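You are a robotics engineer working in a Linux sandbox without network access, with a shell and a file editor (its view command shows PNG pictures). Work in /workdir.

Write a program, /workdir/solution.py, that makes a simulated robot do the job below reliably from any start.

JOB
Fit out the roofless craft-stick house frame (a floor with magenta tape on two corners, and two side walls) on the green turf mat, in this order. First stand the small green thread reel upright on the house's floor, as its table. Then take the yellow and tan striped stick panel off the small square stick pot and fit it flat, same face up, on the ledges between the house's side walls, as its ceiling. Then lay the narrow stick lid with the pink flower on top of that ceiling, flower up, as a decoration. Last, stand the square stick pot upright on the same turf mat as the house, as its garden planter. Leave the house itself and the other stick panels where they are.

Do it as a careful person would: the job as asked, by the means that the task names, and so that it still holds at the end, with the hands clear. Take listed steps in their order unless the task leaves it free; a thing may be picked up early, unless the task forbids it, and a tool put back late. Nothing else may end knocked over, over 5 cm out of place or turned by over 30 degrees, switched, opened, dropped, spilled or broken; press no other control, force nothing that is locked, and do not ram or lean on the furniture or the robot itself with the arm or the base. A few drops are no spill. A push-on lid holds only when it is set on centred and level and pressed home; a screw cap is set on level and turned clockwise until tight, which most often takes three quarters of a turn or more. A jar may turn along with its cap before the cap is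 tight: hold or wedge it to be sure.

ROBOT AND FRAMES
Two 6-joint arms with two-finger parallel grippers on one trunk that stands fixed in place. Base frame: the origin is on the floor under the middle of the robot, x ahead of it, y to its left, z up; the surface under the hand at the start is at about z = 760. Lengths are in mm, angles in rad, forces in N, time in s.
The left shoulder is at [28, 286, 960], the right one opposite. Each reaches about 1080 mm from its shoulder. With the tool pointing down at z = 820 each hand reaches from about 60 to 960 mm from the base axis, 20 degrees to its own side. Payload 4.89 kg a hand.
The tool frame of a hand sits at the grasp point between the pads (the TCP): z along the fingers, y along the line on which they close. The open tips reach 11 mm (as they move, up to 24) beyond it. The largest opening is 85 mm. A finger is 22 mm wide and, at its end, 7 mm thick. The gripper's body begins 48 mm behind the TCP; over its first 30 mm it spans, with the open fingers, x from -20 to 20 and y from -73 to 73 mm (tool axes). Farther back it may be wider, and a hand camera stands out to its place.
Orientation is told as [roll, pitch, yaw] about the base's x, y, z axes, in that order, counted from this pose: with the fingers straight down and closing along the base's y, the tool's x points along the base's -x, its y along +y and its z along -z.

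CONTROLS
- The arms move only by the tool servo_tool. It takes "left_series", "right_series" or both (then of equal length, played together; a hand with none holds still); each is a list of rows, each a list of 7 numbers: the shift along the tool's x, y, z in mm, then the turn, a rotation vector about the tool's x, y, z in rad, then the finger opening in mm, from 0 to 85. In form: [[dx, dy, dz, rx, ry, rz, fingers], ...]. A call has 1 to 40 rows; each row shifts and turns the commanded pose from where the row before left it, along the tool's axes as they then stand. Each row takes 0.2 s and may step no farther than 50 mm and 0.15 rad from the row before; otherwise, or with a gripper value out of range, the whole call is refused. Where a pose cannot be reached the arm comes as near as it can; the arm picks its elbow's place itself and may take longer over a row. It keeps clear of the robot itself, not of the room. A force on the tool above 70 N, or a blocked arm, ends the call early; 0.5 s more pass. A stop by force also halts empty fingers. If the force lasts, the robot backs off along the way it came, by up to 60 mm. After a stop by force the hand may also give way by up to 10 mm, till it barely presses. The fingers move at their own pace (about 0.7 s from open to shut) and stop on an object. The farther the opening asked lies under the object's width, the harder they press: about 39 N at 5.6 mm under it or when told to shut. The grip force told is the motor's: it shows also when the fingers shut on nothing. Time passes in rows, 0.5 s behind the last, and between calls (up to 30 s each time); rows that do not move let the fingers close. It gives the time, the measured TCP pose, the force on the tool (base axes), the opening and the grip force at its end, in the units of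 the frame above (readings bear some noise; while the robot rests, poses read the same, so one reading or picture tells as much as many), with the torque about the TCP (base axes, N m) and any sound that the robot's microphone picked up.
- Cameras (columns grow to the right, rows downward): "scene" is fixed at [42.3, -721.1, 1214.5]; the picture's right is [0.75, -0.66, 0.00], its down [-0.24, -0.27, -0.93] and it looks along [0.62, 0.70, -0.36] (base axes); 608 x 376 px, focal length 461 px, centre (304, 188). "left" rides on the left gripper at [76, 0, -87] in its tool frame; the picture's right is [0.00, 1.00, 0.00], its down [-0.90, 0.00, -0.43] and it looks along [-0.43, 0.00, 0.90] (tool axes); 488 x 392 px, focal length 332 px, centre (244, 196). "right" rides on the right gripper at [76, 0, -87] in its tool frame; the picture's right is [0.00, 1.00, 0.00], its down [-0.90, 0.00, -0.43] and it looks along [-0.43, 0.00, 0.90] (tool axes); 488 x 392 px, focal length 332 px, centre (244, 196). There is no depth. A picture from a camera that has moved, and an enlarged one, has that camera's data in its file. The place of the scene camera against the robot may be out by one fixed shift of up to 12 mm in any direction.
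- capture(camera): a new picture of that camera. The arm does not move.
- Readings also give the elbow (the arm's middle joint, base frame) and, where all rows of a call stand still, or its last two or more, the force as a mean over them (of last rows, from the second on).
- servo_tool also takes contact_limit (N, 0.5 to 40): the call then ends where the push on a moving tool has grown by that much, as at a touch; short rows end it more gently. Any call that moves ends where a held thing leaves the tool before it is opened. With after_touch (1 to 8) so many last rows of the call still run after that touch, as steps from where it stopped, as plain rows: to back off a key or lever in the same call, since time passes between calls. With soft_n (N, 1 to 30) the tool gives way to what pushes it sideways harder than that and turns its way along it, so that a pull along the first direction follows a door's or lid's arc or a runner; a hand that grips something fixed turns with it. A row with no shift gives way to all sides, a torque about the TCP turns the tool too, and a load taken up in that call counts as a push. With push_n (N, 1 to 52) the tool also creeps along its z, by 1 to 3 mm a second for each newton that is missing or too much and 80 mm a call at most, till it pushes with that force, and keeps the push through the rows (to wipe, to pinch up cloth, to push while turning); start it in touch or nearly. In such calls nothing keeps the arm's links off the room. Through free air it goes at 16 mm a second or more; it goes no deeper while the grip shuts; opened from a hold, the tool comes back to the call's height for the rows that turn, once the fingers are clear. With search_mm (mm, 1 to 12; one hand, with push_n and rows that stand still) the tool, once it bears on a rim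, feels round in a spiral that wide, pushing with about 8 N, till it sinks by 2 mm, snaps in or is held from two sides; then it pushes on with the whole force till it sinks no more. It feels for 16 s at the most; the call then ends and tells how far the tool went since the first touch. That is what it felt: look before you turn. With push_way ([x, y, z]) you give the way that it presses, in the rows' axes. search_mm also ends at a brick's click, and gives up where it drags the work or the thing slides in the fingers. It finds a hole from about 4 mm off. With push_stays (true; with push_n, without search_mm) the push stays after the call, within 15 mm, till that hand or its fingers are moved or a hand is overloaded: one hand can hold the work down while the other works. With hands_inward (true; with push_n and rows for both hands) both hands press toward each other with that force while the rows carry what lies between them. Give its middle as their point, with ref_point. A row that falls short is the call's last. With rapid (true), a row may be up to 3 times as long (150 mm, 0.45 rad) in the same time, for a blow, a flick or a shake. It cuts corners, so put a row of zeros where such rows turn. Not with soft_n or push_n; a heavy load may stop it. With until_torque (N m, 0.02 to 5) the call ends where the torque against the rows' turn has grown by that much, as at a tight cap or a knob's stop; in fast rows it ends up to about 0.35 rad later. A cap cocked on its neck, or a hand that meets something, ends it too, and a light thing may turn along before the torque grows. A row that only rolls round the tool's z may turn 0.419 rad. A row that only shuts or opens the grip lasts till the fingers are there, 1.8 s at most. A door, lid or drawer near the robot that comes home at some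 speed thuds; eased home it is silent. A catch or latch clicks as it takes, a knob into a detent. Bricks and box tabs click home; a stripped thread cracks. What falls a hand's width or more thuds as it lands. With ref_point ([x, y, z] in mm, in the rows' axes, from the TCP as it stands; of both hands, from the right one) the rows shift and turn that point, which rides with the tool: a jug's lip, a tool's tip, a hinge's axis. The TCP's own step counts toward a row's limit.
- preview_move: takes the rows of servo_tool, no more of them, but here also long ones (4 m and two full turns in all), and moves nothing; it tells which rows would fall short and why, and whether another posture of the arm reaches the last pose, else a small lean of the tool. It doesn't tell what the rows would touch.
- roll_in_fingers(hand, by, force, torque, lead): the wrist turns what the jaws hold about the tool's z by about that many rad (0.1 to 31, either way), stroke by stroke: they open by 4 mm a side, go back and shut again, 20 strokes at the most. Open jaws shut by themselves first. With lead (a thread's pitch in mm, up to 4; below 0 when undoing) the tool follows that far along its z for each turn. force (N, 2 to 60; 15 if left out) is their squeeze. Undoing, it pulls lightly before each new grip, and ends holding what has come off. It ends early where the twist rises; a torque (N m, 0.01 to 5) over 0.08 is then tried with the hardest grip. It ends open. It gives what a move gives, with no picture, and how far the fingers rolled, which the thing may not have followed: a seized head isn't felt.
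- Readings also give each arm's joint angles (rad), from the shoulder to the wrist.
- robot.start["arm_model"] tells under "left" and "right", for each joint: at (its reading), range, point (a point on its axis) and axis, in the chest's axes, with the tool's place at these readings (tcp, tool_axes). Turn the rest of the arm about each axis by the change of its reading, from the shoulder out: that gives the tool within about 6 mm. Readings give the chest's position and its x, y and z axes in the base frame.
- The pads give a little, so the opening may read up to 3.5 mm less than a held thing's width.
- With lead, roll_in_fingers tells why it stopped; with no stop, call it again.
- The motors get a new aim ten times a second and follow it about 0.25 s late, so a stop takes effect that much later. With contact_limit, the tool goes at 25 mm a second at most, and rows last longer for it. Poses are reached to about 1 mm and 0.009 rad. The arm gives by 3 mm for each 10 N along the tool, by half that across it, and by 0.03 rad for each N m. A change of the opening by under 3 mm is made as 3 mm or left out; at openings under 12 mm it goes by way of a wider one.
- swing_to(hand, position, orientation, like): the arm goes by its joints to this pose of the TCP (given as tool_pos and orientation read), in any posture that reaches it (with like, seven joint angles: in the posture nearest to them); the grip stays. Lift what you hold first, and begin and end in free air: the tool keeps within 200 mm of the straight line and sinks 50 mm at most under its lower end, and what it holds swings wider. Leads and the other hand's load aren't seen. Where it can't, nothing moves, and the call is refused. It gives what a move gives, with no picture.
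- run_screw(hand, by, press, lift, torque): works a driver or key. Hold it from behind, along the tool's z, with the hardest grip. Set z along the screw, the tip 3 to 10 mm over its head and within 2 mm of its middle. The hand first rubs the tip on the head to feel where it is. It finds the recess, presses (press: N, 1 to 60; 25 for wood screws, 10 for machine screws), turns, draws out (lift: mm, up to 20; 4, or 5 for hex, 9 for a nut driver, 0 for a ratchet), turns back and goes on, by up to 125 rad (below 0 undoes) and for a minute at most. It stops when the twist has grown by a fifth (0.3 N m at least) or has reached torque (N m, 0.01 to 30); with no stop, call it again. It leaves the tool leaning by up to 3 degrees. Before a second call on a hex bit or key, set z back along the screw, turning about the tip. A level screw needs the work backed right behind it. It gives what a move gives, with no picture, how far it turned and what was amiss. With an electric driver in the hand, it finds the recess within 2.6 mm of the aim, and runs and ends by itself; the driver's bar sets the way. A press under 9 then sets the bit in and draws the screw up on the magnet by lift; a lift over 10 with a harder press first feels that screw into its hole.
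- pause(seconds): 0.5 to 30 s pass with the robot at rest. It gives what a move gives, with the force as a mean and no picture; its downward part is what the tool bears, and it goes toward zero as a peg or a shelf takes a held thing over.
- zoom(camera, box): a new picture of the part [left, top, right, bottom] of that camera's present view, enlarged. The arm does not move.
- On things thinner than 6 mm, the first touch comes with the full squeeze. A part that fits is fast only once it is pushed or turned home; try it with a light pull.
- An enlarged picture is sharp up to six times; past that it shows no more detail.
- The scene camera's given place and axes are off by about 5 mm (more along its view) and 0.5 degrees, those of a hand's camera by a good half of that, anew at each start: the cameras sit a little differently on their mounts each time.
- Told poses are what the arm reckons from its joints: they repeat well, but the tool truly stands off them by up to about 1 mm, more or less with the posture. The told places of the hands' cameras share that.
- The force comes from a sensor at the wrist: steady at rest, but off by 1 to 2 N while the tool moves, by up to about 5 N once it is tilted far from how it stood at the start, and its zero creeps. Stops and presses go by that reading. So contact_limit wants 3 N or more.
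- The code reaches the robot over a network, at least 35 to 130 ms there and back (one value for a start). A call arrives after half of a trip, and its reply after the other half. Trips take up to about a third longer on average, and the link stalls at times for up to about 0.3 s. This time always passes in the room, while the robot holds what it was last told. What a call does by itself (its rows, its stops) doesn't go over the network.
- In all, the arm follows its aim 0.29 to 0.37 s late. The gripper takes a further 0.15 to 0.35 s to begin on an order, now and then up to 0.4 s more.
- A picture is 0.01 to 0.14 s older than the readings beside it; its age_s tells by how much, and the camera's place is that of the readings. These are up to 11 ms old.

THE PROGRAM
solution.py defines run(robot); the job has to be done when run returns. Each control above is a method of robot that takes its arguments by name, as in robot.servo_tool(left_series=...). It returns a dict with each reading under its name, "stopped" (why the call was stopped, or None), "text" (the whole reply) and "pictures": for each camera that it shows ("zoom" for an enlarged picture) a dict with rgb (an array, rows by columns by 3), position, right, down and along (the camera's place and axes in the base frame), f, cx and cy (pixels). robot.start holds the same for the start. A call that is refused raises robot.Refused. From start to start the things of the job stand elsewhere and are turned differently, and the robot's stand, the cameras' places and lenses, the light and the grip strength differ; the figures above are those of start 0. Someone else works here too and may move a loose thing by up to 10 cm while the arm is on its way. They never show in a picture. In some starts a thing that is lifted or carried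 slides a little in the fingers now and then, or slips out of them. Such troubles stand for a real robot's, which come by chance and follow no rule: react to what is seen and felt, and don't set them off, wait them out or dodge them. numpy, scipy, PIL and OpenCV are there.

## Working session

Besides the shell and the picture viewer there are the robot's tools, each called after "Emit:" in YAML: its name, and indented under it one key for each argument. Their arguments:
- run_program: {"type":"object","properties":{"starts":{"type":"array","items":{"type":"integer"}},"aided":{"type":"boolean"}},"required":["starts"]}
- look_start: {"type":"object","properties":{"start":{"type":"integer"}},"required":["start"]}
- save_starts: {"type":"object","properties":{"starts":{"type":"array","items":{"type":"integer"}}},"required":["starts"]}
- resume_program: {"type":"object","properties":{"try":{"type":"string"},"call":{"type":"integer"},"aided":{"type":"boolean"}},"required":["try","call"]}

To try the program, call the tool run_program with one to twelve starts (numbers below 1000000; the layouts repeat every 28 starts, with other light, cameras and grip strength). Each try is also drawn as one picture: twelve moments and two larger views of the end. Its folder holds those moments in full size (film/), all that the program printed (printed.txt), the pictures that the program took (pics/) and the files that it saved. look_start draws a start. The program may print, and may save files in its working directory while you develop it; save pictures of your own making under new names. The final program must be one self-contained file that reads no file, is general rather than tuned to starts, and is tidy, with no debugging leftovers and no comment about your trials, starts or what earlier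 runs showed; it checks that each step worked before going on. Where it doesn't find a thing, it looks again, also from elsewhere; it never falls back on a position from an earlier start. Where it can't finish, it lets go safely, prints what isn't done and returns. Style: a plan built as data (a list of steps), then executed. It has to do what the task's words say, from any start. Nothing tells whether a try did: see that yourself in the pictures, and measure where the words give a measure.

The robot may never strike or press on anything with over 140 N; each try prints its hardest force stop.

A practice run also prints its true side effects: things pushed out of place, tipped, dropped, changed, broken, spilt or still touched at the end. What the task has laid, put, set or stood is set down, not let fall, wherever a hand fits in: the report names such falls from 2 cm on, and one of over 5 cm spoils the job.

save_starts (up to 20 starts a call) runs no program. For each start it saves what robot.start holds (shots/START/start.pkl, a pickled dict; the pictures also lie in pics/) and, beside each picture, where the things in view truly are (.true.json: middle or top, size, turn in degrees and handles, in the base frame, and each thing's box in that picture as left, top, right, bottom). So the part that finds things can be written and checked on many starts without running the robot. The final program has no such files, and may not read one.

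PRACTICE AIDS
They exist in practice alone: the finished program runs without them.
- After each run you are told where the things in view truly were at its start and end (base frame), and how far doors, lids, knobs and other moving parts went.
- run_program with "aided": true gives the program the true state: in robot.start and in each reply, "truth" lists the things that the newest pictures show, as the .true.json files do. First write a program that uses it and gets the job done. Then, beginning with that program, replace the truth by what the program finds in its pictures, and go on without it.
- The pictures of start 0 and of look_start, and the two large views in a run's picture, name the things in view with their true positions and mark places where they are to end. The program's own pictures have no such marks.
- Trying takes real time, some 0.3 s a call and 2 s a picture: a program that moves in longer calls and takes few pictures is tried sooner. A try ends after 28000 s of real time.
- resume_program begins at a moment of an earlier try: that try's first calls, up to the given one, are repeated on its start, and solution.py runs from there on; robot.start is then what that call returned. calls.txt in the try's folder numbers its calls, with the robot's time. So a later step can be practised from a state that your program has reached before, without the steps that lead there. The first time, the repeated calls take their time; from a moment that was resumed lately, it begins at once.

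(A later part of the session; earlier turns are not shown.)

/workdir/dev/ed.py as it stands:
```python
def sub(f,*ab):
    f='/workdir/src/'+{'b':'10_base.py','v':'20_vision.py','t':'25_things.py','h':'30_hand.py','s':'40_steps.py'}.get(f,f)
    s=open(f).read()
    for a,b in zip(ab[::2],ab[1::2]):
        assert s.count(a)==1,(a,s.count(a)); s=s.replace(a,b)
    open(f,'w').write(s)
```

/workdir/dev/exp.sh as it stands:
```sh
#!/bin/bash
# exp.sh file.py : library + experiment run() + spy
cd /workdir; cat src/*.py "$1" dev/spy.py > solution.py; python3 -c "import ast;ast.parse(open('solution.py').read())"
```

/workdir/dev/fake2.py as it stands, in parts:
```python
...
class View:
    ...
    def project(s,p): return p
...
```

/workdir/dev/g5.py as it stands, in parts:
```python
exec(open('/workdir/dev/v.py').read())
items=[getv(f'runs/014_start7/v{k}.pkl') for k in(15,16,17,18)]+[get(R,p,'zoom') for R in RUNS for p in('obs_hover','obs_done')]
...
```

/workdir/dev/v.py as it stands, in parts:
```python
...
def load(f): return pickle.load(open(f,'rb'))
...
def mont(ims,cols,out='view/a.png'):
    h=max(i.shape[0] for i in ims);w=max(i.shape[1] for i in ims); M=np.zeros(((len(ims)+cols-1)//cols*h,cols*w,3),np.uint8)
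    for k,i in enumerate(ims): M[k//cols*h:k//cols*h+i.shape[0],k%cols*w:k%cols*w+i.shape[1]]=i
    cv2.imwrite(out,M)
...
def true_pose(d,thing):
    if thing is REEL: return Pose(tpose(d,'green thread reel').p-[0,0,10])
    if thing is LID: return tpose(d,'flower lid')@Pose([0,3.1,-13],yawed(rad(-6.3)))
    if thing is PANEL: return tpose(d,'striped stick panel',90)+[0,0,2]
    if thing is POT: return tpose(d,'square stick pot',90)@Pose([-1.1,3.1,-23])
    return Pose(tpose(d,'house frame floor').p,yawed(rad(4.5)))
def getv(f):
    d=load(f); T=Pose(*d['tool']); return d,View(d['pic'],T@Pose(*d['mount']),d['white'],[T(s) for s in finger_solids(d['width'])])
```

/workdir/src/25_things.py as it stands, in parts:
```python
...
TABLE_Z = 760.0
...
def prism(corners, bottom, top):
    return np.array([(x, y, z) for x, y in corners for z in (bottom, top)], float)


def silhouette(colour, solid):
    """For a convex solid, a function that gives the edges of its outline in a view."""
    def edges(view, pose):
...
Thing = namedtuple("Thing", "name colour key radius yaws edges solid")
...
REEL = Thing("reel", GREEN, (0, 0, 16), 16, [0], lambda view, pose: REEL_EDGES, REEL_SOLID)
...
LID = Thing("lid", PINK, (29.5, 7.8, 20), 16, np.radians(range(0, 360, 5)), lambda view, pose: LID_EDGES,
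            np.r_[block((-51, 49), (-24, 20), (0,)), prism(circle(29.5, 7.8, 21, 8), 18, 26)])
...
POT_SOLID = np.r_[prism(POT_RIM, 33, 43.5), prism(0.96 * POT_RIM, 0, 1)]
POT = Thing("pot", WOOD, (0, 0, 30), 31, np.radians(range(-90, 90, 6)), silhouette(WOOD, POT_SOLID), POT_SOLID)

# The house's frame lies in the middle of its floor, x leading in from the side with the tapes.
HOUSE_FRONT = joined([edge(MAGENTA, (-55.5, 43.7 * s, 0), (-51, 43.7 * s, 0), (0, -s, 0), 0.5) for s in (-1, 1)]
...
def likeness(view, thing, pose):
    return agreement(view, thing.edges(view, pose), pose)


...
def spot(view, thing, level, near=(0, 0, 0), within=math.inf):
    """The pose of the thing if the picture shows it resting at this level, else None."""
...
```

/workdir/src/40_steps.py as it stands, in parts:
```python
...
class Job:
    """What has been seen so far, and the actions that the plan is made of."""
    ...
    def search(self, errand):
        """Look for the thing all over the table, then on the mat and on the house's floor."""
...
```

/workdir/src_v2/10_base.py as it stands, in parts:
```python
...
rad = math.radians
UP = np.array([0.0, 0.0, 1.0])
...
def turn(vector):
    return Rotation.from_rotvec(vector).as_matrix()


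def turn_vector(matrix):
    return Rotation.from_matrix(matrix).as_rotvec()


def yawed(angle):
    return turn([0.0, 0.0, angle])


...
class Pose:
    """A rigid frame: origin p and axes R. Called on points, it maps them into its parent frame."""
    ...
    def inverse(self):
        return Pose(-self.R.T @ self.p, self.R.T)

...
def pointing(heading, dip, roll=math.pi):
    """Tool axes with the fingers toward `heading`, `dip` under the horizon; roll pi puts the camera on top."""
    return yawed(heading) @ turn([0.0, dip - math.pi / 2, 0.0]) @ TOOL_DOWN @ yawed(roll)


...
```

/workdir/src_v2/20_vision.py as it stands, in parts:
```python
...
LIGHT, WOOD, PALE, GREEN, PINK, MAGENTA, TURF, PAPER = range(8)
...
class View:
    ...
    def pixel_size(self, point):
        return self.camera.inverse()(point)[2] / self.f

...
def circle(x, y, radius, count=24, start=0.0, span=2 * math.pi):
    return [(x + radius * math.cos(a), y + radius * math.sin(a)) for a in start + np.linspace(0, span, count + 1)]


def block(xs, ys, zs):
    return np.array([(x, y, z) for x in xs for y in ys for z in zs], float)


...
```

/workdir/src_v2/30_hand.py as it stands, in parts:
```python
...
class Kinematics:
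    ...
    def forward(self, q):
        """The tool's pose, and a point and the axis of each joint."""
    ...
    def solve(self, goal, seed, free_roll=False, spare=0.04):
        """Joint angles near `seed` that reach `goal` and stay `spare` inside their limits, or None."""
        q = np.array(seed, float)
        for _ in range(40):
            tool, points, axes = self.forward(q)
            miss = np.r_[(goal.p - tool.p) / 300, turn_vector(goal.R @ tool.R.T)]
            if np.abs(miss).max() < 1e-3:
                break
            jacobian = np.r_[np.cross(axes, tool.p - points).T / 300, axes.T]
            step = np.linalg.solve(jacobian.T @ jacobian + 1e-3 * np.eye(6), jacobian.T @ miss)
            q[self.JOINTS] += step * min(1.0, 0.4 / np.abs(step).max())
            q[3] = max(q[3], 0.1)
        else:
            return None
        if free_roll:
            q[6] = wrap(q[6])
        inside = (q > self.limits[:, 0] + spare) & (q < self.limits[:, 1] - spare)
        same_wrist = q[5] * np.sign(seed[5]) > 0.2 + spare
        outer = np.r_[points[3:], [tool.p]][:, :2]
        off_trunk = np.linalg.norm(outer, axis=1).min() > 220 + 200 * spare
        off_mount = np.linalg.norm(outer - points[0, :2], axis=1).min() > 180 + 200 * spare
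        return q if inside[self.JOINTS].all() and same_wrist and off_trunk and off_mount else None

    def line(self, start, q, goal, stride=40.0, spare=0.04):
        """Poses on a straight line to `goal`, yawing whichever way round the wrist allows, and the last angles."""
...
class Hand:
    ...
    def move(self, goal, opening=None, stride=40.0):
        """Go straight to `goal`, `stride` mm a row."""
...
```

```bash
cd /workdir && cat dev/ff.sh; cat dev/fake.py 2>/dev/null | head -120; ls dev
```

```text
(python dev/fake2.py $1 $(seq 0 13) > /tmp/a.txt 2>&1 &  python dev/fake2.py $1 $(seq 14 27) > /tmp/b.txt 2>&1; wait); cat /tmp/a.txt /tmp/b.txt | cut -c1-300
"""kinematic stand-in for the robot, for catching planning errors offline"""
import pickle,json,sys,os,glob
import numpy as np
class Fake:
    class Refused(Exception): pass
    def __init__(s,ns,n):
        s.ns=ns; s.start=pickle.load(open(f'/workdir/shots/{n}/start.pkl','rb'))
        base=json.load(open('/workdir/shots/0/pics/000_scene.true.json'))['things']
        t={o['name']:o for o in json.load(open(f'/workdir/shots/{n}/pics/000_scene.true.json'))['things']}
        m=t['green turf mat']['centre']
        t['stick house frame']={'name':'stick house frame','centre':[m[0]+17,m[1]+25,915],'yaw':-86}
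        t['maroon bottle cap']={'name':'maroon bottle cap','centre':[m[0]-278,m[1]-93,766],'yaw':-86}
        s.start['truth']=list(t.values()); s.r=dict(s.start)
        s.K={h:ns['Kinematics'](s.start,h) for h in('left','right')}
    def pose(s,h): return s.ns['Pose'](s.r[h+'_tool_pos'],s.ns['Rotation'].from_euler('xyz',s.r[h+'_orientation']).as_matrix()@s.ns['TOOL_DOWN'])
    def set(s,h,P,q):
        s.r=dict(s.r); s.r[h+'_tool_pos']=list(P.p); s.r[h+'_orientation']=list(s.ns['Rotation'].from_matrix(P.R@s.ns['TOOL_DOWN']).as_euler('xyz')); s.r[h+'_joint angles']=list(q)
    def servo_tool(s,left_series=None,right_series=None,**k):
        h='left' if left_series else 'right'
        for r in left_series or right_series:
            assert np.linalg.norm(r[:3])<=50 and np.linalg.norm(r[3:6])<=.15,r
            P=s.pose(h)@s.ns['Pose'](r[:3],s.ns['turn'](r[3:6])); q=s.K[h].solve(P,s.r[h+'_joint angles']); assert q is not None
            s.set(h,P,q); s.r[h+'_width']=r[6]
        return s.r
    def swing_to(s,hand,position,orientation,like):
        P=s.ns['Pose'](position,s.ns['Rotation'].from_euler('xyz',orientation).as_matrix()@s.ns['TOOL_DOWN'])
        q=s.K[hand].solve(P,like,True); print('   swing',hand,np.round(s.r[hand+'_joint angles'],2),None if q is None else q.round(2)); assert q is not None
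        s.set(hand,P,q); return s.r
    def capture(s,camera): return s.r
    def zoom(s,camera,box): return {**s.r,'pictures':{'zoom':None}}
    def pause(s,seconds): return s.r
if __name__=='__main__':
    ns={}; exec(open('/workdir/solution.py').read(),ns); os.makedirs('/tmp/f',exist_ok=True); os.chdir('/tmp/f')
    import io,contextlib,traceback
    for n in map(int,sys.argv[1:]):
        b=io.StringIO()
        try:
            with contextlib.redirect_stdout(b): ns['run'](Fake(ns,n))
            e='ok'
        except Exception as x: e=[f'{f.lineno}:{f.line[:110]}' for f in traceback.extract_tb(x.__traceback__) if f.name=='run'] or traceback.extract_tb(x.__traceback__)[1].lineno,repr(x)
        print(n,e,[l[:40] for l in b.getvalue().split('\n') if l.split(' ')[0] in('reel','observer','lid','other','None') or 'swing' in l])
aided1.py
aided2.py
ba.py
c1.py
c2.py
c3.py
e1.py
ed.py
exp.sh
f1.py
f2.py
f3.py
fake.py
fake2.py
ff.sh
g1.py
g2.py
g3.py
g4.py
g5.py
k1.py
kin.py
lib.py
mont.py
p1.py
p2.py
p3.py
p4.py
quiet.py
r1.py
r2.py
show.py
slips.py
spy.py
steps_with_bring.py
t1.py
t2.py
t3.py
t4.py
tab.py
v.py
x1.py
x2.py
x3.py
x4.py
x5.py
x6.py
y1.py
```

```bash
cd /workdir && cat > dev/crop.py <<'E'
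"""crop.py out half cols run:name:v1,v2 ..."""
exec(open('/workdir/dev/v.py').read())
N={'reel':'green thread reel','lid':'flower lid','panel':'striped stick panel','pot':'square stick pot'}
ims=[]; half=float(sys.argv[2])
for a in sys.argv[4:]:
    R,n,vs=a.split(':')
    fs=[f'runs/{R}/v{int(k):02d}.pkl' for k in vs.split(',')] if vs[0]!='>' else sorted(glob.glob(f'runs/{R}/v*.pkl'),key=lambda f:int(f.split('/v')[-1][:-4]))[int(vs[1:].split('+')[0]):][:int(vs.split('+')[1])]
    for f in fs:
        d,v=getv(f); o=d['truth'][N[n]]; c=np.array(o['centre']); u=v.project(c); h=half/v.pixel_size(c)
        H,W=d['pic']['rgb'].shape[:2]
        if not(0<u[0]<W and 0<u[1]<H): continue
        M=np.array([[h/125,0,u[0]-h],[0,h/125,u[1]-h]])
        i=cv2.warpAffine(np.ascontiguousarray(d['pic']['rgb'][...,::-1]),M,(250,250),flags=cv2.WARP_INVERSE_MAP|cv2.INTER_CUBIC)
        cv2.putText(i,f[5:-4].replace('_start','_')+f" t{o['tilt']} y{o['yaw']:.0f}",(3,12),0,0.4,(0,0,255),1); ims.append(i)
mont(ims,int(sys.argv[3]),sys.argv[1])
E
python dev/crop.py view/a.png 75 5 029_start33:lid:\>21+5 029_start35:pot:\>27+5 029_start38:lid:\>21+5 016_start6:pot:29,31,32,33,34 016_start12:lid:30,31 028_start7:reel:\>24+7
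```

```text
(no output)
```

View /workdir/view/a.png

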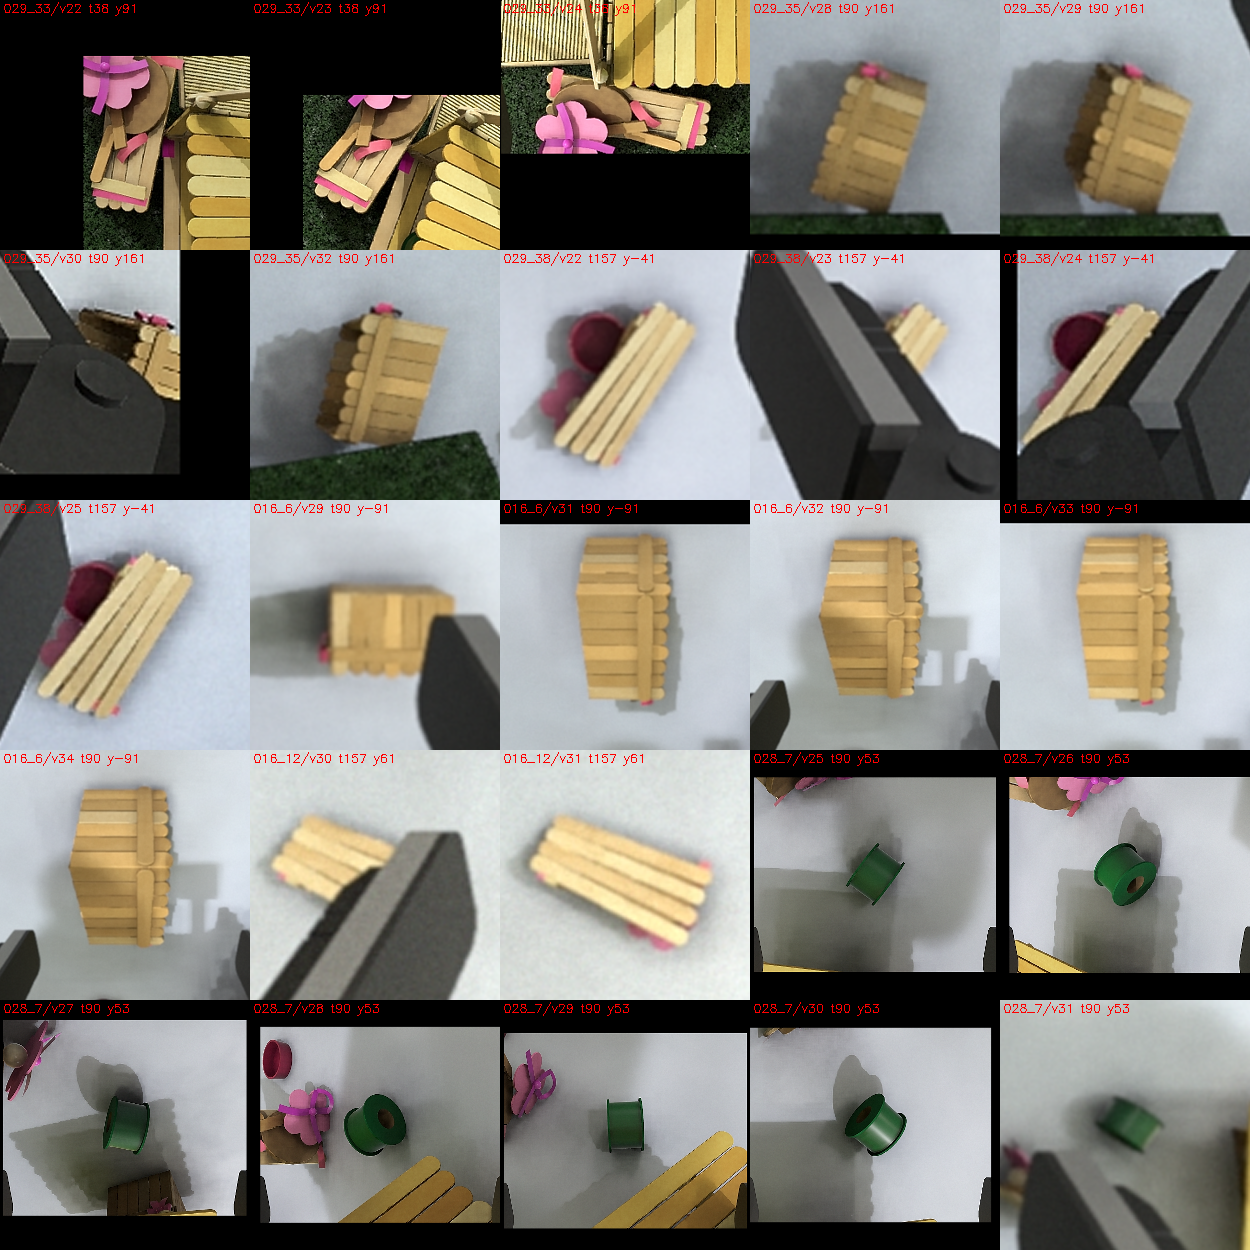

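```bash
cd /workdir && cat > dev/x6.py <<'E'

def resumed(robot,n):
    s=pickle.load(open(f'/workdir/shots/{n}/start.pkl','rb'))
    robot.start={**s,**{k:v for k,v in robot.start.items() if k!='pictures'}}
def prev(h,poses):
    rows=[];last=h.pose
    for p in poses:
        st=last.inverse()@p; rows.append([float(v) for v in (*st.p,*turn_vector(st.R),85)]); last=p
    return h.robot.preview_move(**{h.name+'_series':rows})['text']
def run(robot):
    resumed(robot,32)
    job=Job(robot); rng=np.random.default_rng(0); out=[]
    for h,start,mk in ((job.left,Pose([520,200,960],pointing(rad(-30),rad(27))),lambda:Pose([rng.uniform(280,520),rng.uniform(-100,450),rng.uniform(783,960)],pointing(rad(rng.uniform(-100,60)),rad(rng.uniform(10,28))))),
                       (job.right,Pose([520,-300,1000],pointing(0,rad(80),0)),lambda:Pose([rng.uniform(200,480),rng.uniform(-500,100),rng.uniform(783,1000)],pointing(rad(rng.uniform(-180,180)),rad(rng.uniform(55,80)),rng.choice([0,math.pi]))))):
        h.move(h.aim+UP*50); h.move(start); n=0
        while n<220:
            g=mk(); poses,q=h.arm.line(h.aim,h.joints,g,spare=0.0)
            if q is None or len(poses)>38 or q[3]<2.2: continue
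            n+=1; t=prev(h,poses); out.append((h.name,q,h.arm.forward(q)[1],g.p,g.R,len(poses),t))
    pickle.dump(out,open('prev.pkl','wb'))
E
dev/exp.sh dev/x6.py
```

```text
(no output)
```

Emit:
resume_program:
  try: "029_start32"
  call: 17

```text
start 32: the program ran to its end; ended at 105 s after 444 calls; force stops 0; side effects: none; picture: runs/032_start32/film.png
truly, at the start (base frame, mm): green thread reel middle [446.0, 259.0, 770.0], turned 94.0 degrees; house frame floor top [845.0, 88.0, 857.0], turned -86.0 degrees; striped stick panel middle [552.0, 230.0, 807.0], turned -90.0 degrees; house frame ledges top [845.0, 88.0, 928.0], turned -86.0 degrees; flower lid middle [427.0, -227.0, 773.0], turned 162.0 degrees; top of the striped panel top [552.0, 230.0, 809.0], turned -90.0 degrees; square stick pot middle [551.0, 230.0, 783.0], turned -90.0 degrees; green turf mat middle [828.0, 63.0, 833.0], turned -90.0 degrees; roof panel middle [922.0, -141.0, 895.0], turned -109.0 degrees; white tape liner middle [735.0, -243.0, 832.0], its own corners [[741.0, -219.0, 831.0], [699.0, -292.0, 829.0], [718.0, -277.0, 831.0], [777.0, -205.0, 837.0]], 100% lying open; white tape liner middle [787.0, -168.0, 838.0], its own corners [[787.0, -134.0, 837.0], [770.0, -196.0, 836.0], [792.0, -179.0, 838.0], [793.0, -132.0, 838.0]], 100% lying open; white tape liner middle [771.0, -209.0, 834.0], its own corners [[741.0, -172.0, 834.0], [791.0, -251.0, 830.0], [801.0, -246.0, 833.0], [765.0, -184.0, 839.0]], 100% lying open; craft stick middle [802.0, -141.0, 838.0], turned -81.0 degrees; craft stick middle [805.0, -152.0, 840.0], turned -168.0 degrees; wood chip middle [710.0, 30.0, 838.0], turned -115.0 degrees; craft stick middle [795.0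, -191.0, 831.0], turned -40.0 degrees
truly, at the end (base frame, mm): green thread reel middle [446.0, 259.0, 770.0], turned 94.0 degrees; house frame floor top [845.0, 88.0, 857.0], turned -86.0 degrees; striped stick panel middle [552.0, 230.0, 807.0], turned -90.0 degrees; house frame ledges top [845.0, 88.0, 928.0], turned -86.0 degrees; flower lid middle [427.0, -227.0, 773.0], turned 162.0 degrees; top of the striped panel top [552.0, 230.0, 809.0], turned -90.0 degrees; square stick pot middle [551.0, 230.0, 783.0], turned -90.0 degrees; green turf mat middle [828.0, 63.0, 833.0], turned -90.0 degrees; roof panel middle [922.0, -141.0, 895.0], turned -109.0 degrees; white tape liner middle [735.0, -243.0, 832.0], its own corners [[741.0, -219.0, 831.0], [699.0, -292.0, 829.0], [718.0, -277.0, 831.0], [777.0, -205.0, 837.0]], 100% lying open; maroon bottle cap middle [550.0, -30.0, 766.0], turned -90.0 degrees; white tape liner middle [771.0, -209.0, 834.0], its own corners [[741.0, -172.0, 834.0], [791.0, -251.0, 830.0], [801.0, -246.0, 833.0], [765.0, -184.0, 839.0]], 100% lying open; pen stand with a star middle [709.0, 392.0, 802.0], turned -114.0 degrees; bead box lid middle [806.0, -281.0, 857.0], turned to -0.0 degrees (shut 0.0, open 150.0); white tape liner middle [788.0, -244.0, 831.0], its own corners [[784.0, -236.0, 831.0], [766.0, -262.0, 831.0], [815.0, -242.0, 832.0], [817.0, -232.0, 830.0]], 100% lying open; clear bead box middle [806.0, -281.0, 842.0], turned -140.0 degrees
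truly, parts that move: bead box lid turns from 0 (shut) to 150 (open) degrees: -0 at the start, -0 to -0 on the way, -0 at the end
```

```bash
cd /workdir && cat > dev/pv.py <<'E'
import pickle,numpy as np,re,collections
import matplotlib; matplotlib.use('Agg'); import matplotlib.pyplot as plt
E
cat > dev/pv.py <<'E'
import pickle,numpy as np,re,collections
np.set_printoptions(precision=2,suppress=True,linewidth=200)
D=pickle.load(open('runs/032_start32/prev.pkl','rb'))
def seg(p,a,b):
    t=np.clip((p-a)@(b-a)/((b-a)@(b-a)),0,1); return np.linalg.norm(p-a-t*(b-a))
for h in('left','right'):
    R=[]
    for n,q,P,p,Rm,k,t in D:
        if n!=h: continue
        bad='fall short' in t
        why=re.search(r'row \d+: ([^;]*)',t).group(1) if bad else ''
        outer=np.r_[P[3:],[p]]
        R.append((bad,why,q[3],q[4],q[5],np.linalg.norm(outer[:,:2]-P[0,:2],axis=1).min(),np.linalg.norm(outer[:,:2],axis=1).min(),np.linalg.norm(P[3]-P[0]),np.linalg.norm(P[4]-P[0]),np.linalg.norm(P[5]-P[1]),np.linalg.norm(P[4]-P[1]),P[3,2]))
    print(h,collections.Counter(r[1] for r in R))
    A=np.array([r[2:] for r in R]); b=np.array([r[0] for r in R])
    for i,nm in enumerate('q3 q4 q5 mount trunk w1-m w2-m w3-s w2-s z'.split()):
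        print(nm,'bad',np.percentile(A[b,i],[0,5,50,95,100]) if b.any() else '','ok',np.percentile(A[~b,i],[0,5,50,95,100]))
E
python dev/pv.py
```

```text
left Counter({'': 205, "the arm would meet the robot's body": 15})
q3 bad [2.27 2.29 2.53 2.65 2.69] ok [2.2  2.22 2.37 2.59 2.67]
q4 bad [-0.99 -0.99 -0.62 -0.11  0.32] ok [-1.12 -0.95  0.38  0.94  1.24]
q5 bad [-2.87 -2.79 -0.81 -0.37 -0.23] ok [-2.85 -2.55 -1.06 -0.34 -0.2 ]
mount bad [180.68 181.38 213.87 237.94 246.56] ok [187.41 200.49 279.25 347.59 370.61]
trunk bad [247.91 251.02 410.92 548.71 567.88] ok [220.71 240.52 389.02 567.   613.43]
w1-m bad [184.64 202.23 249.78 337.03 347.04] ok [192.17 224.1  308.8  366.03 371.47]
w2-m bad [228.03 242.58 283.36 362.63 371.94] ok [234.17 261.01 336.55 389.72 394.83]
w3-s bad [111.48 121.97 158.08 254.48 264.8 ] ok [139.09 193.83 290.13 391.48 427.23]
w2-s bad [184.49 202.09 249.66 336.92 346.93] ok [192.03 223.97 308.69 365.93 371.36]
z bad [756.93 796.97 904.3  988.66 992.99] ok [ 731.56  806.16 1017.66 1123.7  1156.69]
right Counter({'': 220})
q3 bad  ok [2.21 2.23 2.39 2.61 2.69]
q4 bad  ok [1.45 1.71 2.31 3.09 3.42]
q5 bad  ok [1.   1.11 1.46 2.01 2.17]
mount bad  ok [182.04 190.74 250.08 330.77 359.8 ]
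trunk bad  ok [220.04 239.42 385.3  570.12 602.72]
w1-m bad  ok [186.97 218.5  300.86 361.25 367.9 ]
w2-m bad  ok [229.98 256.28 329.35 385.29 391.54]
w3-s bad  ok [223.35 276.99 347.39 448.21 465.18]
w2-s bad  ok [186.93 218.47 300.86 361.24 367.89]
z bad  ok [ 956.9  1012.91 1100.6  1208.1  1256.05]
```

```bash
cd /workdir && rm -rf src_v3 && cp -r src src_v3 && cat > /tmp/e.py <<'E'
exec(open('/workdir/dev/ed.py').read())
sub('h','''        off_mount = np.linalg.norm(outer - points[0, :2], axis=1).min() > 180 + 200 * spare
        return q if inside[self.JOINTS].all() and same_wrist and off_trunk and off_mount else None
''','''        off_mount = np.linalg.norm(outer - points[0, :2], axis=1).min() > (180 if q[5] > 0 else 230) + 200 * spare
        off_table = points[:, 2].min() > TABLE_Z + 60
        return q if inside[self.JOINTS].all() and same_wrist and off_trunk and off_mount and off_table else None
''')
sub('t','''# The house's frame lies''','''

def tumbled(name, colour, solid, radius, yaws=range(-90, 90, 6)):
    """A thing as it may lie after a fall, known by its outline alone."""
    return Thing(name, colour, solid.mean(axis=0), radius, np.radians(yaws), silhouette(colour, solid), solid)


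TIPPED_REEL = tumbled("tipped reel", GREEN, prism(circle(16, 0, 15.5)[1:], -10, 10)[:, ::-1], 11)
TIPPED_POTS = [tumbled("tipped pot", WOOD, block((-21, 21), (-half, half), (0, top)), 24) for half, top in ((35, 58), (31, 68))]
UPTURNED_POT = tumbled("upturned pot", WOOD, POT_SOLID * [1, -1, -1] + 43.5 * UP, 31)
UPTURNED_LID = tumbled("upturned lid", WOOD, np.array([(-49, 18, 1), (-49, -14.5, 14), (48, -21, 27), (48, 23, 10)]), 20,
                       range(0, 360, 5))

# The house's frame lies''')
E
python /tmp/e.py; cat > dev/u1.py <<'E'
exec(open('/workdir/dev/v.py').read())
N={'reel':'green thread reel','lid':'flower lid','pot':'square stick pot'}
V={'reel':[REEL,TIPPED_REEL],'lid':[LID,UPTURNED_LID],'pot':[POT,UPTURNED_POT,*TIPPED_POTS]}
ims=[]
for a in sys.argv[1:]:
    R,n,vs=a.split(':')
    for k in vs.split(','):
        d,v=getv(f'runs/{R}/v{int(k):02d}.pkl'); o=d['truth'][N[n]]; c=np.array(o['centre'])
        lv=760 if c[2]<830 else 837
        res=[]
        for t in V[n]:
            c0=clearest; clearest=lambda a,b,p:c0(a,b,p,0.1); p=spot(v,t,lv,c,60); clearest=c0
            res.append((likeness(v,t,p) if p else 0,t,p))
        s,t,p=max(res,key=lambda r:r[0])
        print(R,k,n,o['tilt'],c,o['yaw'],[round(float(r[0]),2) for r in res],*((p.p-c,round(math.degrees(p.yaw))) if p else ()))
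        if not p: continue
        u=v.project(c); h=65/v.pixel_size(c); M=np.array([[h/125,0,u[0]-h],[0,h/125,u[1]-h]])
        i=cv2.warpAffine(np.ascontiguousarray(d['pic']['rgb'][...,::-1]),M,(250,250),flags=cv2.WARP_INVERSE_MAP|cv2.INTER_CUBIC)
        for q in (v.project(p(t.edges(v,p).points))-u+h)*125/h: cv2.circle(i,(int(q[0]),int(q[1])),1,(255,0,0),-1)
        cv2.putText(i,f"{R[:3]}_{R[9:]} v{k} {t.name} {s:.2f}",(3,12),0,0.4,(0,0,255),1); ims.append(i)
mont(ims,5)
E
python dev/u1.py 029_start35:pot:23,25,28,29,32 029_start38:lid:22,25 016_start6:pot:29,31,32 016_start12:lid:31 028_start7:reel:25,26,27,28,31 029_start32:reel:3,7,8
```

```text
029_start35 23 pot 0 [601. 180. 783.] -90.0 [0.74, 0.48, 0.56, 0.47] [  0.68   2.79 -23.  ] 3
029_start35 25 pot 0 [601. 180. 783.] -90.0 [0.91, 0.5, 0.56, 0.48] [  0.98   3.56 -23.  ] 0
029_start35 28 pot 90 [715. 142. 787.] 161.0 [0.38, 0.45, 0.45, 0.5] [ 13.31  -5.02 -27.  ] 77
029_start35 29 pot 90 [715. 142. 787.] 161.0 [0.38, 0.49, 0.52, 0.44] [  2.66  -0.68 -27.  ] 70
029_start35 32 pot 90 [715. 142. 787.] 161.0 [0.49, 0.5, 0.64, 0.62] [  3.2   -0.69 -27.  ] 71
029_start38 22 lid 157 [671. -67. 761.] -41.0 [0.18, 0.53] [ 0.68 -2.2  -1.  ] -38
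029_start38 25 lid 157 [671. -67. 761.] -41.0 [0.0, 0.64] [-0.69 -0.01 -1.  ] -35
016_start6 29 pot 90 [596. 189. 787.] -91.0 [0.52, 0.47, 0.75, 0.64] [  1.21  12.23 -27.  ] -2
016_start6 31 pot 90 [596. 189. 787.] -91.0 [0.38, 0.4, 0.73, 0.93] [  1.2    9.15 -27.  ] -1
016_start6 32 pot 90 [596. 189. 787.] -91.0 [0.39, 0.44, 0.91, 0.61] [  0.49   5.74 -27.  ] -2
016_start12 31 lid 157 [ 621. -369.  760.] 61.0 [0.0, 0.67] [-1.69 -1.89  0.  ] 68
028_start7 25 reel 90 [579.  75. 776.] 53.0 [0.0, 0.24] [  0.15  -0.54 -16.  ] -37
028_start7 26 reel 90 [579.  75. 776.] 53.0 [0.32, 0.79] [  0.47  -0.83 -16.  ] 37
028_start7 27 reel 90 [579.  75. 776.] 53.0 [0.0, 0.35] [  0.16   0.39 -16.  ] -36
028_start7 28 reel 90 [579.  75. 776.] 53.0 [0.65, 0.74] [  0.    -0.03 -16.  ] -37
028_start7 31 reel 90 [579.  75. 776.] 53.0 [0.0, 0.32] [ -2.63  -4.47 -16.  ] -26
029_start32 3 reel 0 [446. 259. 770.] 94.0 [0.77, 0.55] [  2.64  -0.06 -10.  ] 0
029_start32 7 reel 0 [446. 259. 770.] 94.0 [0.84, 0.73] [ -0.29  -0.47 -10.  ] 0
029_start32 8 reel 0 [446. 259. 770.] 94.0 [0.76, 0.53] [  2.41  -1.19 -10.  ] 0
```

View /workdir/view/a.png

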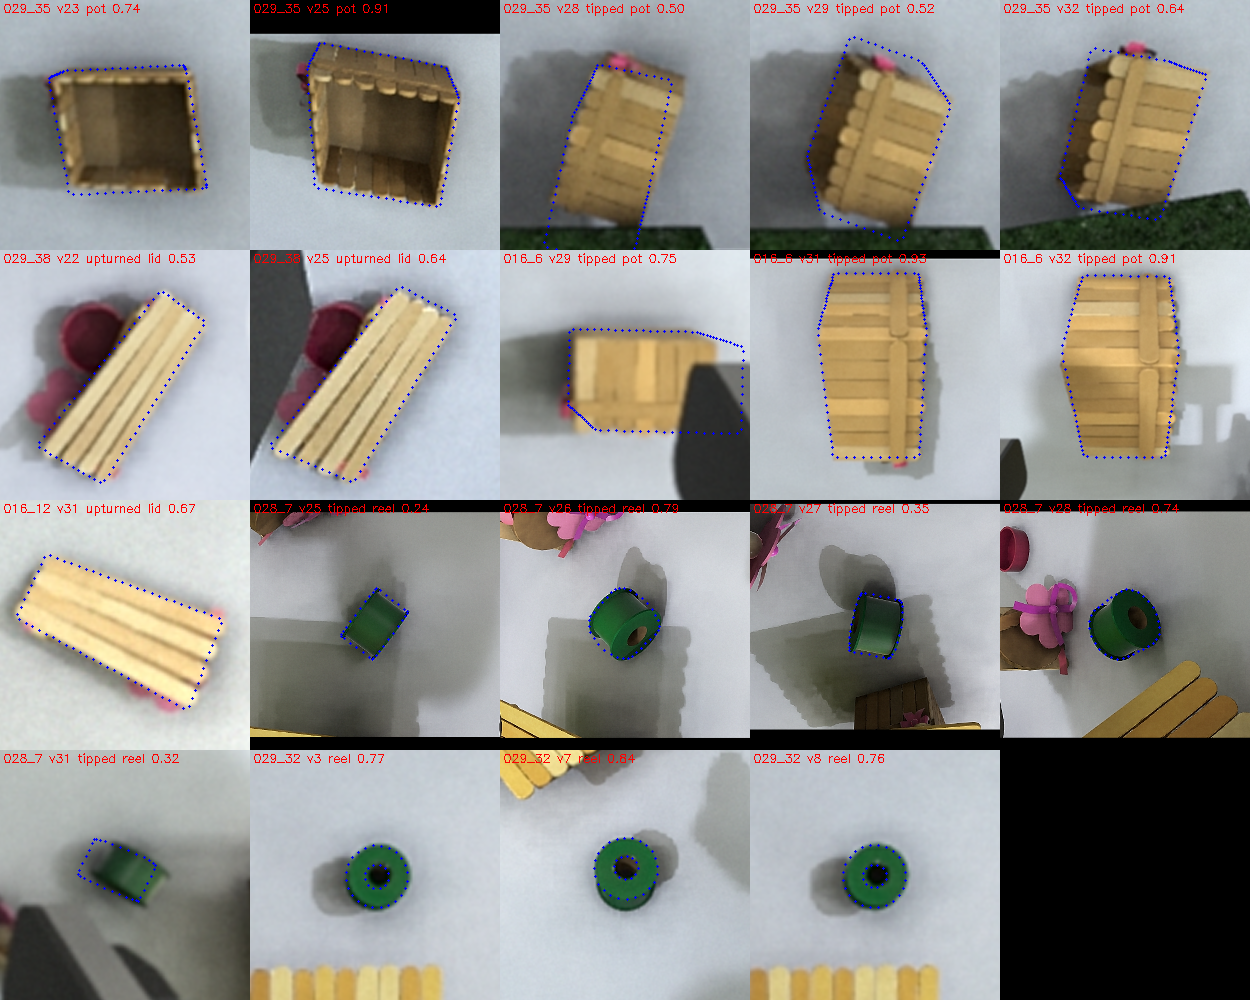

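```bash
cd /workdir && cat > dev/u2.py <<'E'
exec(open('/workdir/dev/v.py').read())
ims=[]
for k in (25,26,27,29,31):
    d,v=getv(f'runs/028_start7/v{k}.pkl'); c=np.array(d['truth']['green thread reel']['centre'])
    u=v.project(c); h=30/v.pixel_size(c); M=np.array([[h/100,0,u[0]-h],[0,h/100,u[1]-h]])
    W=lambda a:cv2.warpAffine(np.ascontiguousarray(a),M,(200,200),flags=cv2.WARP_INVERSE_MAP|cv2.INTER_LINEAR)
    sm=cv2.GaussianBlur(d['pic']['rgb'].astype(np.float32),(0,0),.7)/d['white']; L=sm.mean(2); r,g,b=sm.transpose(2,0,1)/(3*L+.1)
    ims.append([W(d['pic']['rgb'][...,::-1])]+[cv2.cvtColor((np.clip(np.nan_to_num(W(m)),0,1)*255).astype(np.uint8),8) for m in (v.maps[GREEN],(g-r)*4,(b-r)*5+.5)])
mont([i[j] for j in range(4) for i in ims],5)
# pot
def lay(R):
    s=POT_SOLID@R.T; return s-[*s.mean(0)[:2],s[:,2].min()]
C={'box33/57':block((-21,21),(-33,33),(0,57)),'box33/62':block((-21,21),(-33,33),(0,62)),'box31/60':block((-21,21),(-31,31),(0,60)),'wide':lay(turn([0,-math.pi/2,0])),'narrow':lay(turn([0,-math.pi/2,0])@yawed(rad(83)))}
print(list(C))
for R,ks in(('029_start35',(28,29,32,33,34)),('016_start6',(29,31,32,33,34,35,36,37))):
    for k in ks:
        d,v=getv(f'runs/{R}/v{k}.pkl'); c=np.array(d['truth']['square stick pot']['centre']); o=[]
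        for n,s in C.items():
            t=tumbled(n,WOOD,s,24,range(0,360,6)); c0=clearest; clearest=lambda a,b,p:c0(a,b,p,0.1); p=spot(v,t,760,c,60); clearest=c0
            o.append(f"{likeness(v,t,p):.2f} {np.round((p.p-c)[:2])} {math.degrees(p.yaw):.0f}" if p else '-')
        print(R,k,' | '.join(o))
E
python dev/u2.py
```

```text
['box33/57', 'box33/62', 'box31/60', 'wide', 'narrow']
029_start35 28 0.45 [15. -6.] 77 | 0.49 [15. -6.] 77 | 0.44 [13. -6.] 76 | 0.59 [3. 1.] 70 | 0.71 [ 1. -3.] -110
029_start35 29 0.54 [ 0. -0.] 70 | 0.51 [ 3. -2.] 71 | 0.60 [ 7. -3.] 71 | 0.75 [4. 1.] 71 | 0.59 [ 1. -7.] -109
029_start35 32 0.62 [2. 0.] 71 | 0.68 [ 0. -1.] 71 | 0.64 [-0. -0.] 71 | 0.80 [4. 1.] 72 | 0.49 [ 6. -7.] -105
029_start35 33 0.45 [15. -7.] 77 | 0.41 [11. -5.] 76 | 0.45 [13. -6.] 77 | 0.59 [3. 1.] 71 | 0.68 [ 1. -3.] -110
029_start35 34 0.50 [11. -3.] 71 | 0.50 [10. -4.] 71 | 0.60 [ 8. -3.] 70 | 0.76 [4. 1.] 70 | 0.57 [ 1. -7.] -109
016_start6 29 0.75 [ 1. 10.] -2 | 0.73 [ 1. 10.] -2 | 0.74 [1. 8.] 179 | 0.82 [-1.  7.] 178 | 0.68 [2. 1.] -5
016_start6 31 0.68 [0. 8.] 177 | 0.85 [1. 7.] -2 | 0.77 [1. 9.] -2 | 0.70 [ 3. 10.] -2 | 0.76 [ 4. 10.] -0
016_start6 32 0.71 [1. 8.] -1 | 0.87 [1. 8.] -1 | 0.90 [1. 9.] -1 | 0.82 [-2.  5.] 179 | 0.55 [5. 9.] 5
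016_start6 33 0.69 [0. 8.] 177 | 0.85 [1. 7.] -2 | 0.77 [ 1. 10.] 178 | 0.71 [ 3. 10.] -1 | 0.68 [-1. 16.] -180
016_start6 34 0.74 [1. 8.] -1 | 0.85 [1. 8.] -1 | 0.94 [ 1. 10.] -1 | 0.81 [-2.  5.] 179 | 0.55 [5. 9.] 5
016_start6 35 0.68 [0. 8.] 177 | 0.85 [1. 7.] -2 | 0.77 [1. 9.] -2 | 0.71 [ 3. 10.] -1 | 0.76 [ 4. 10.] -0
016_start6 36 0.68 [1. 7.] -1 | 0.88 [1. 8.] -1 | 0.89 [1. 9.] -1 | 0.81 [-2.  7.] 179 | 0.51 [5. 8.] 5
016_start6 37 0.68 [0. 8.] 177 | 0.86 [1. 7.] -2 | 0.77 [1. 9.] 178 | 0.71 [ 3. 10.] -1 | 0.67 [-1. 16.] -180
```

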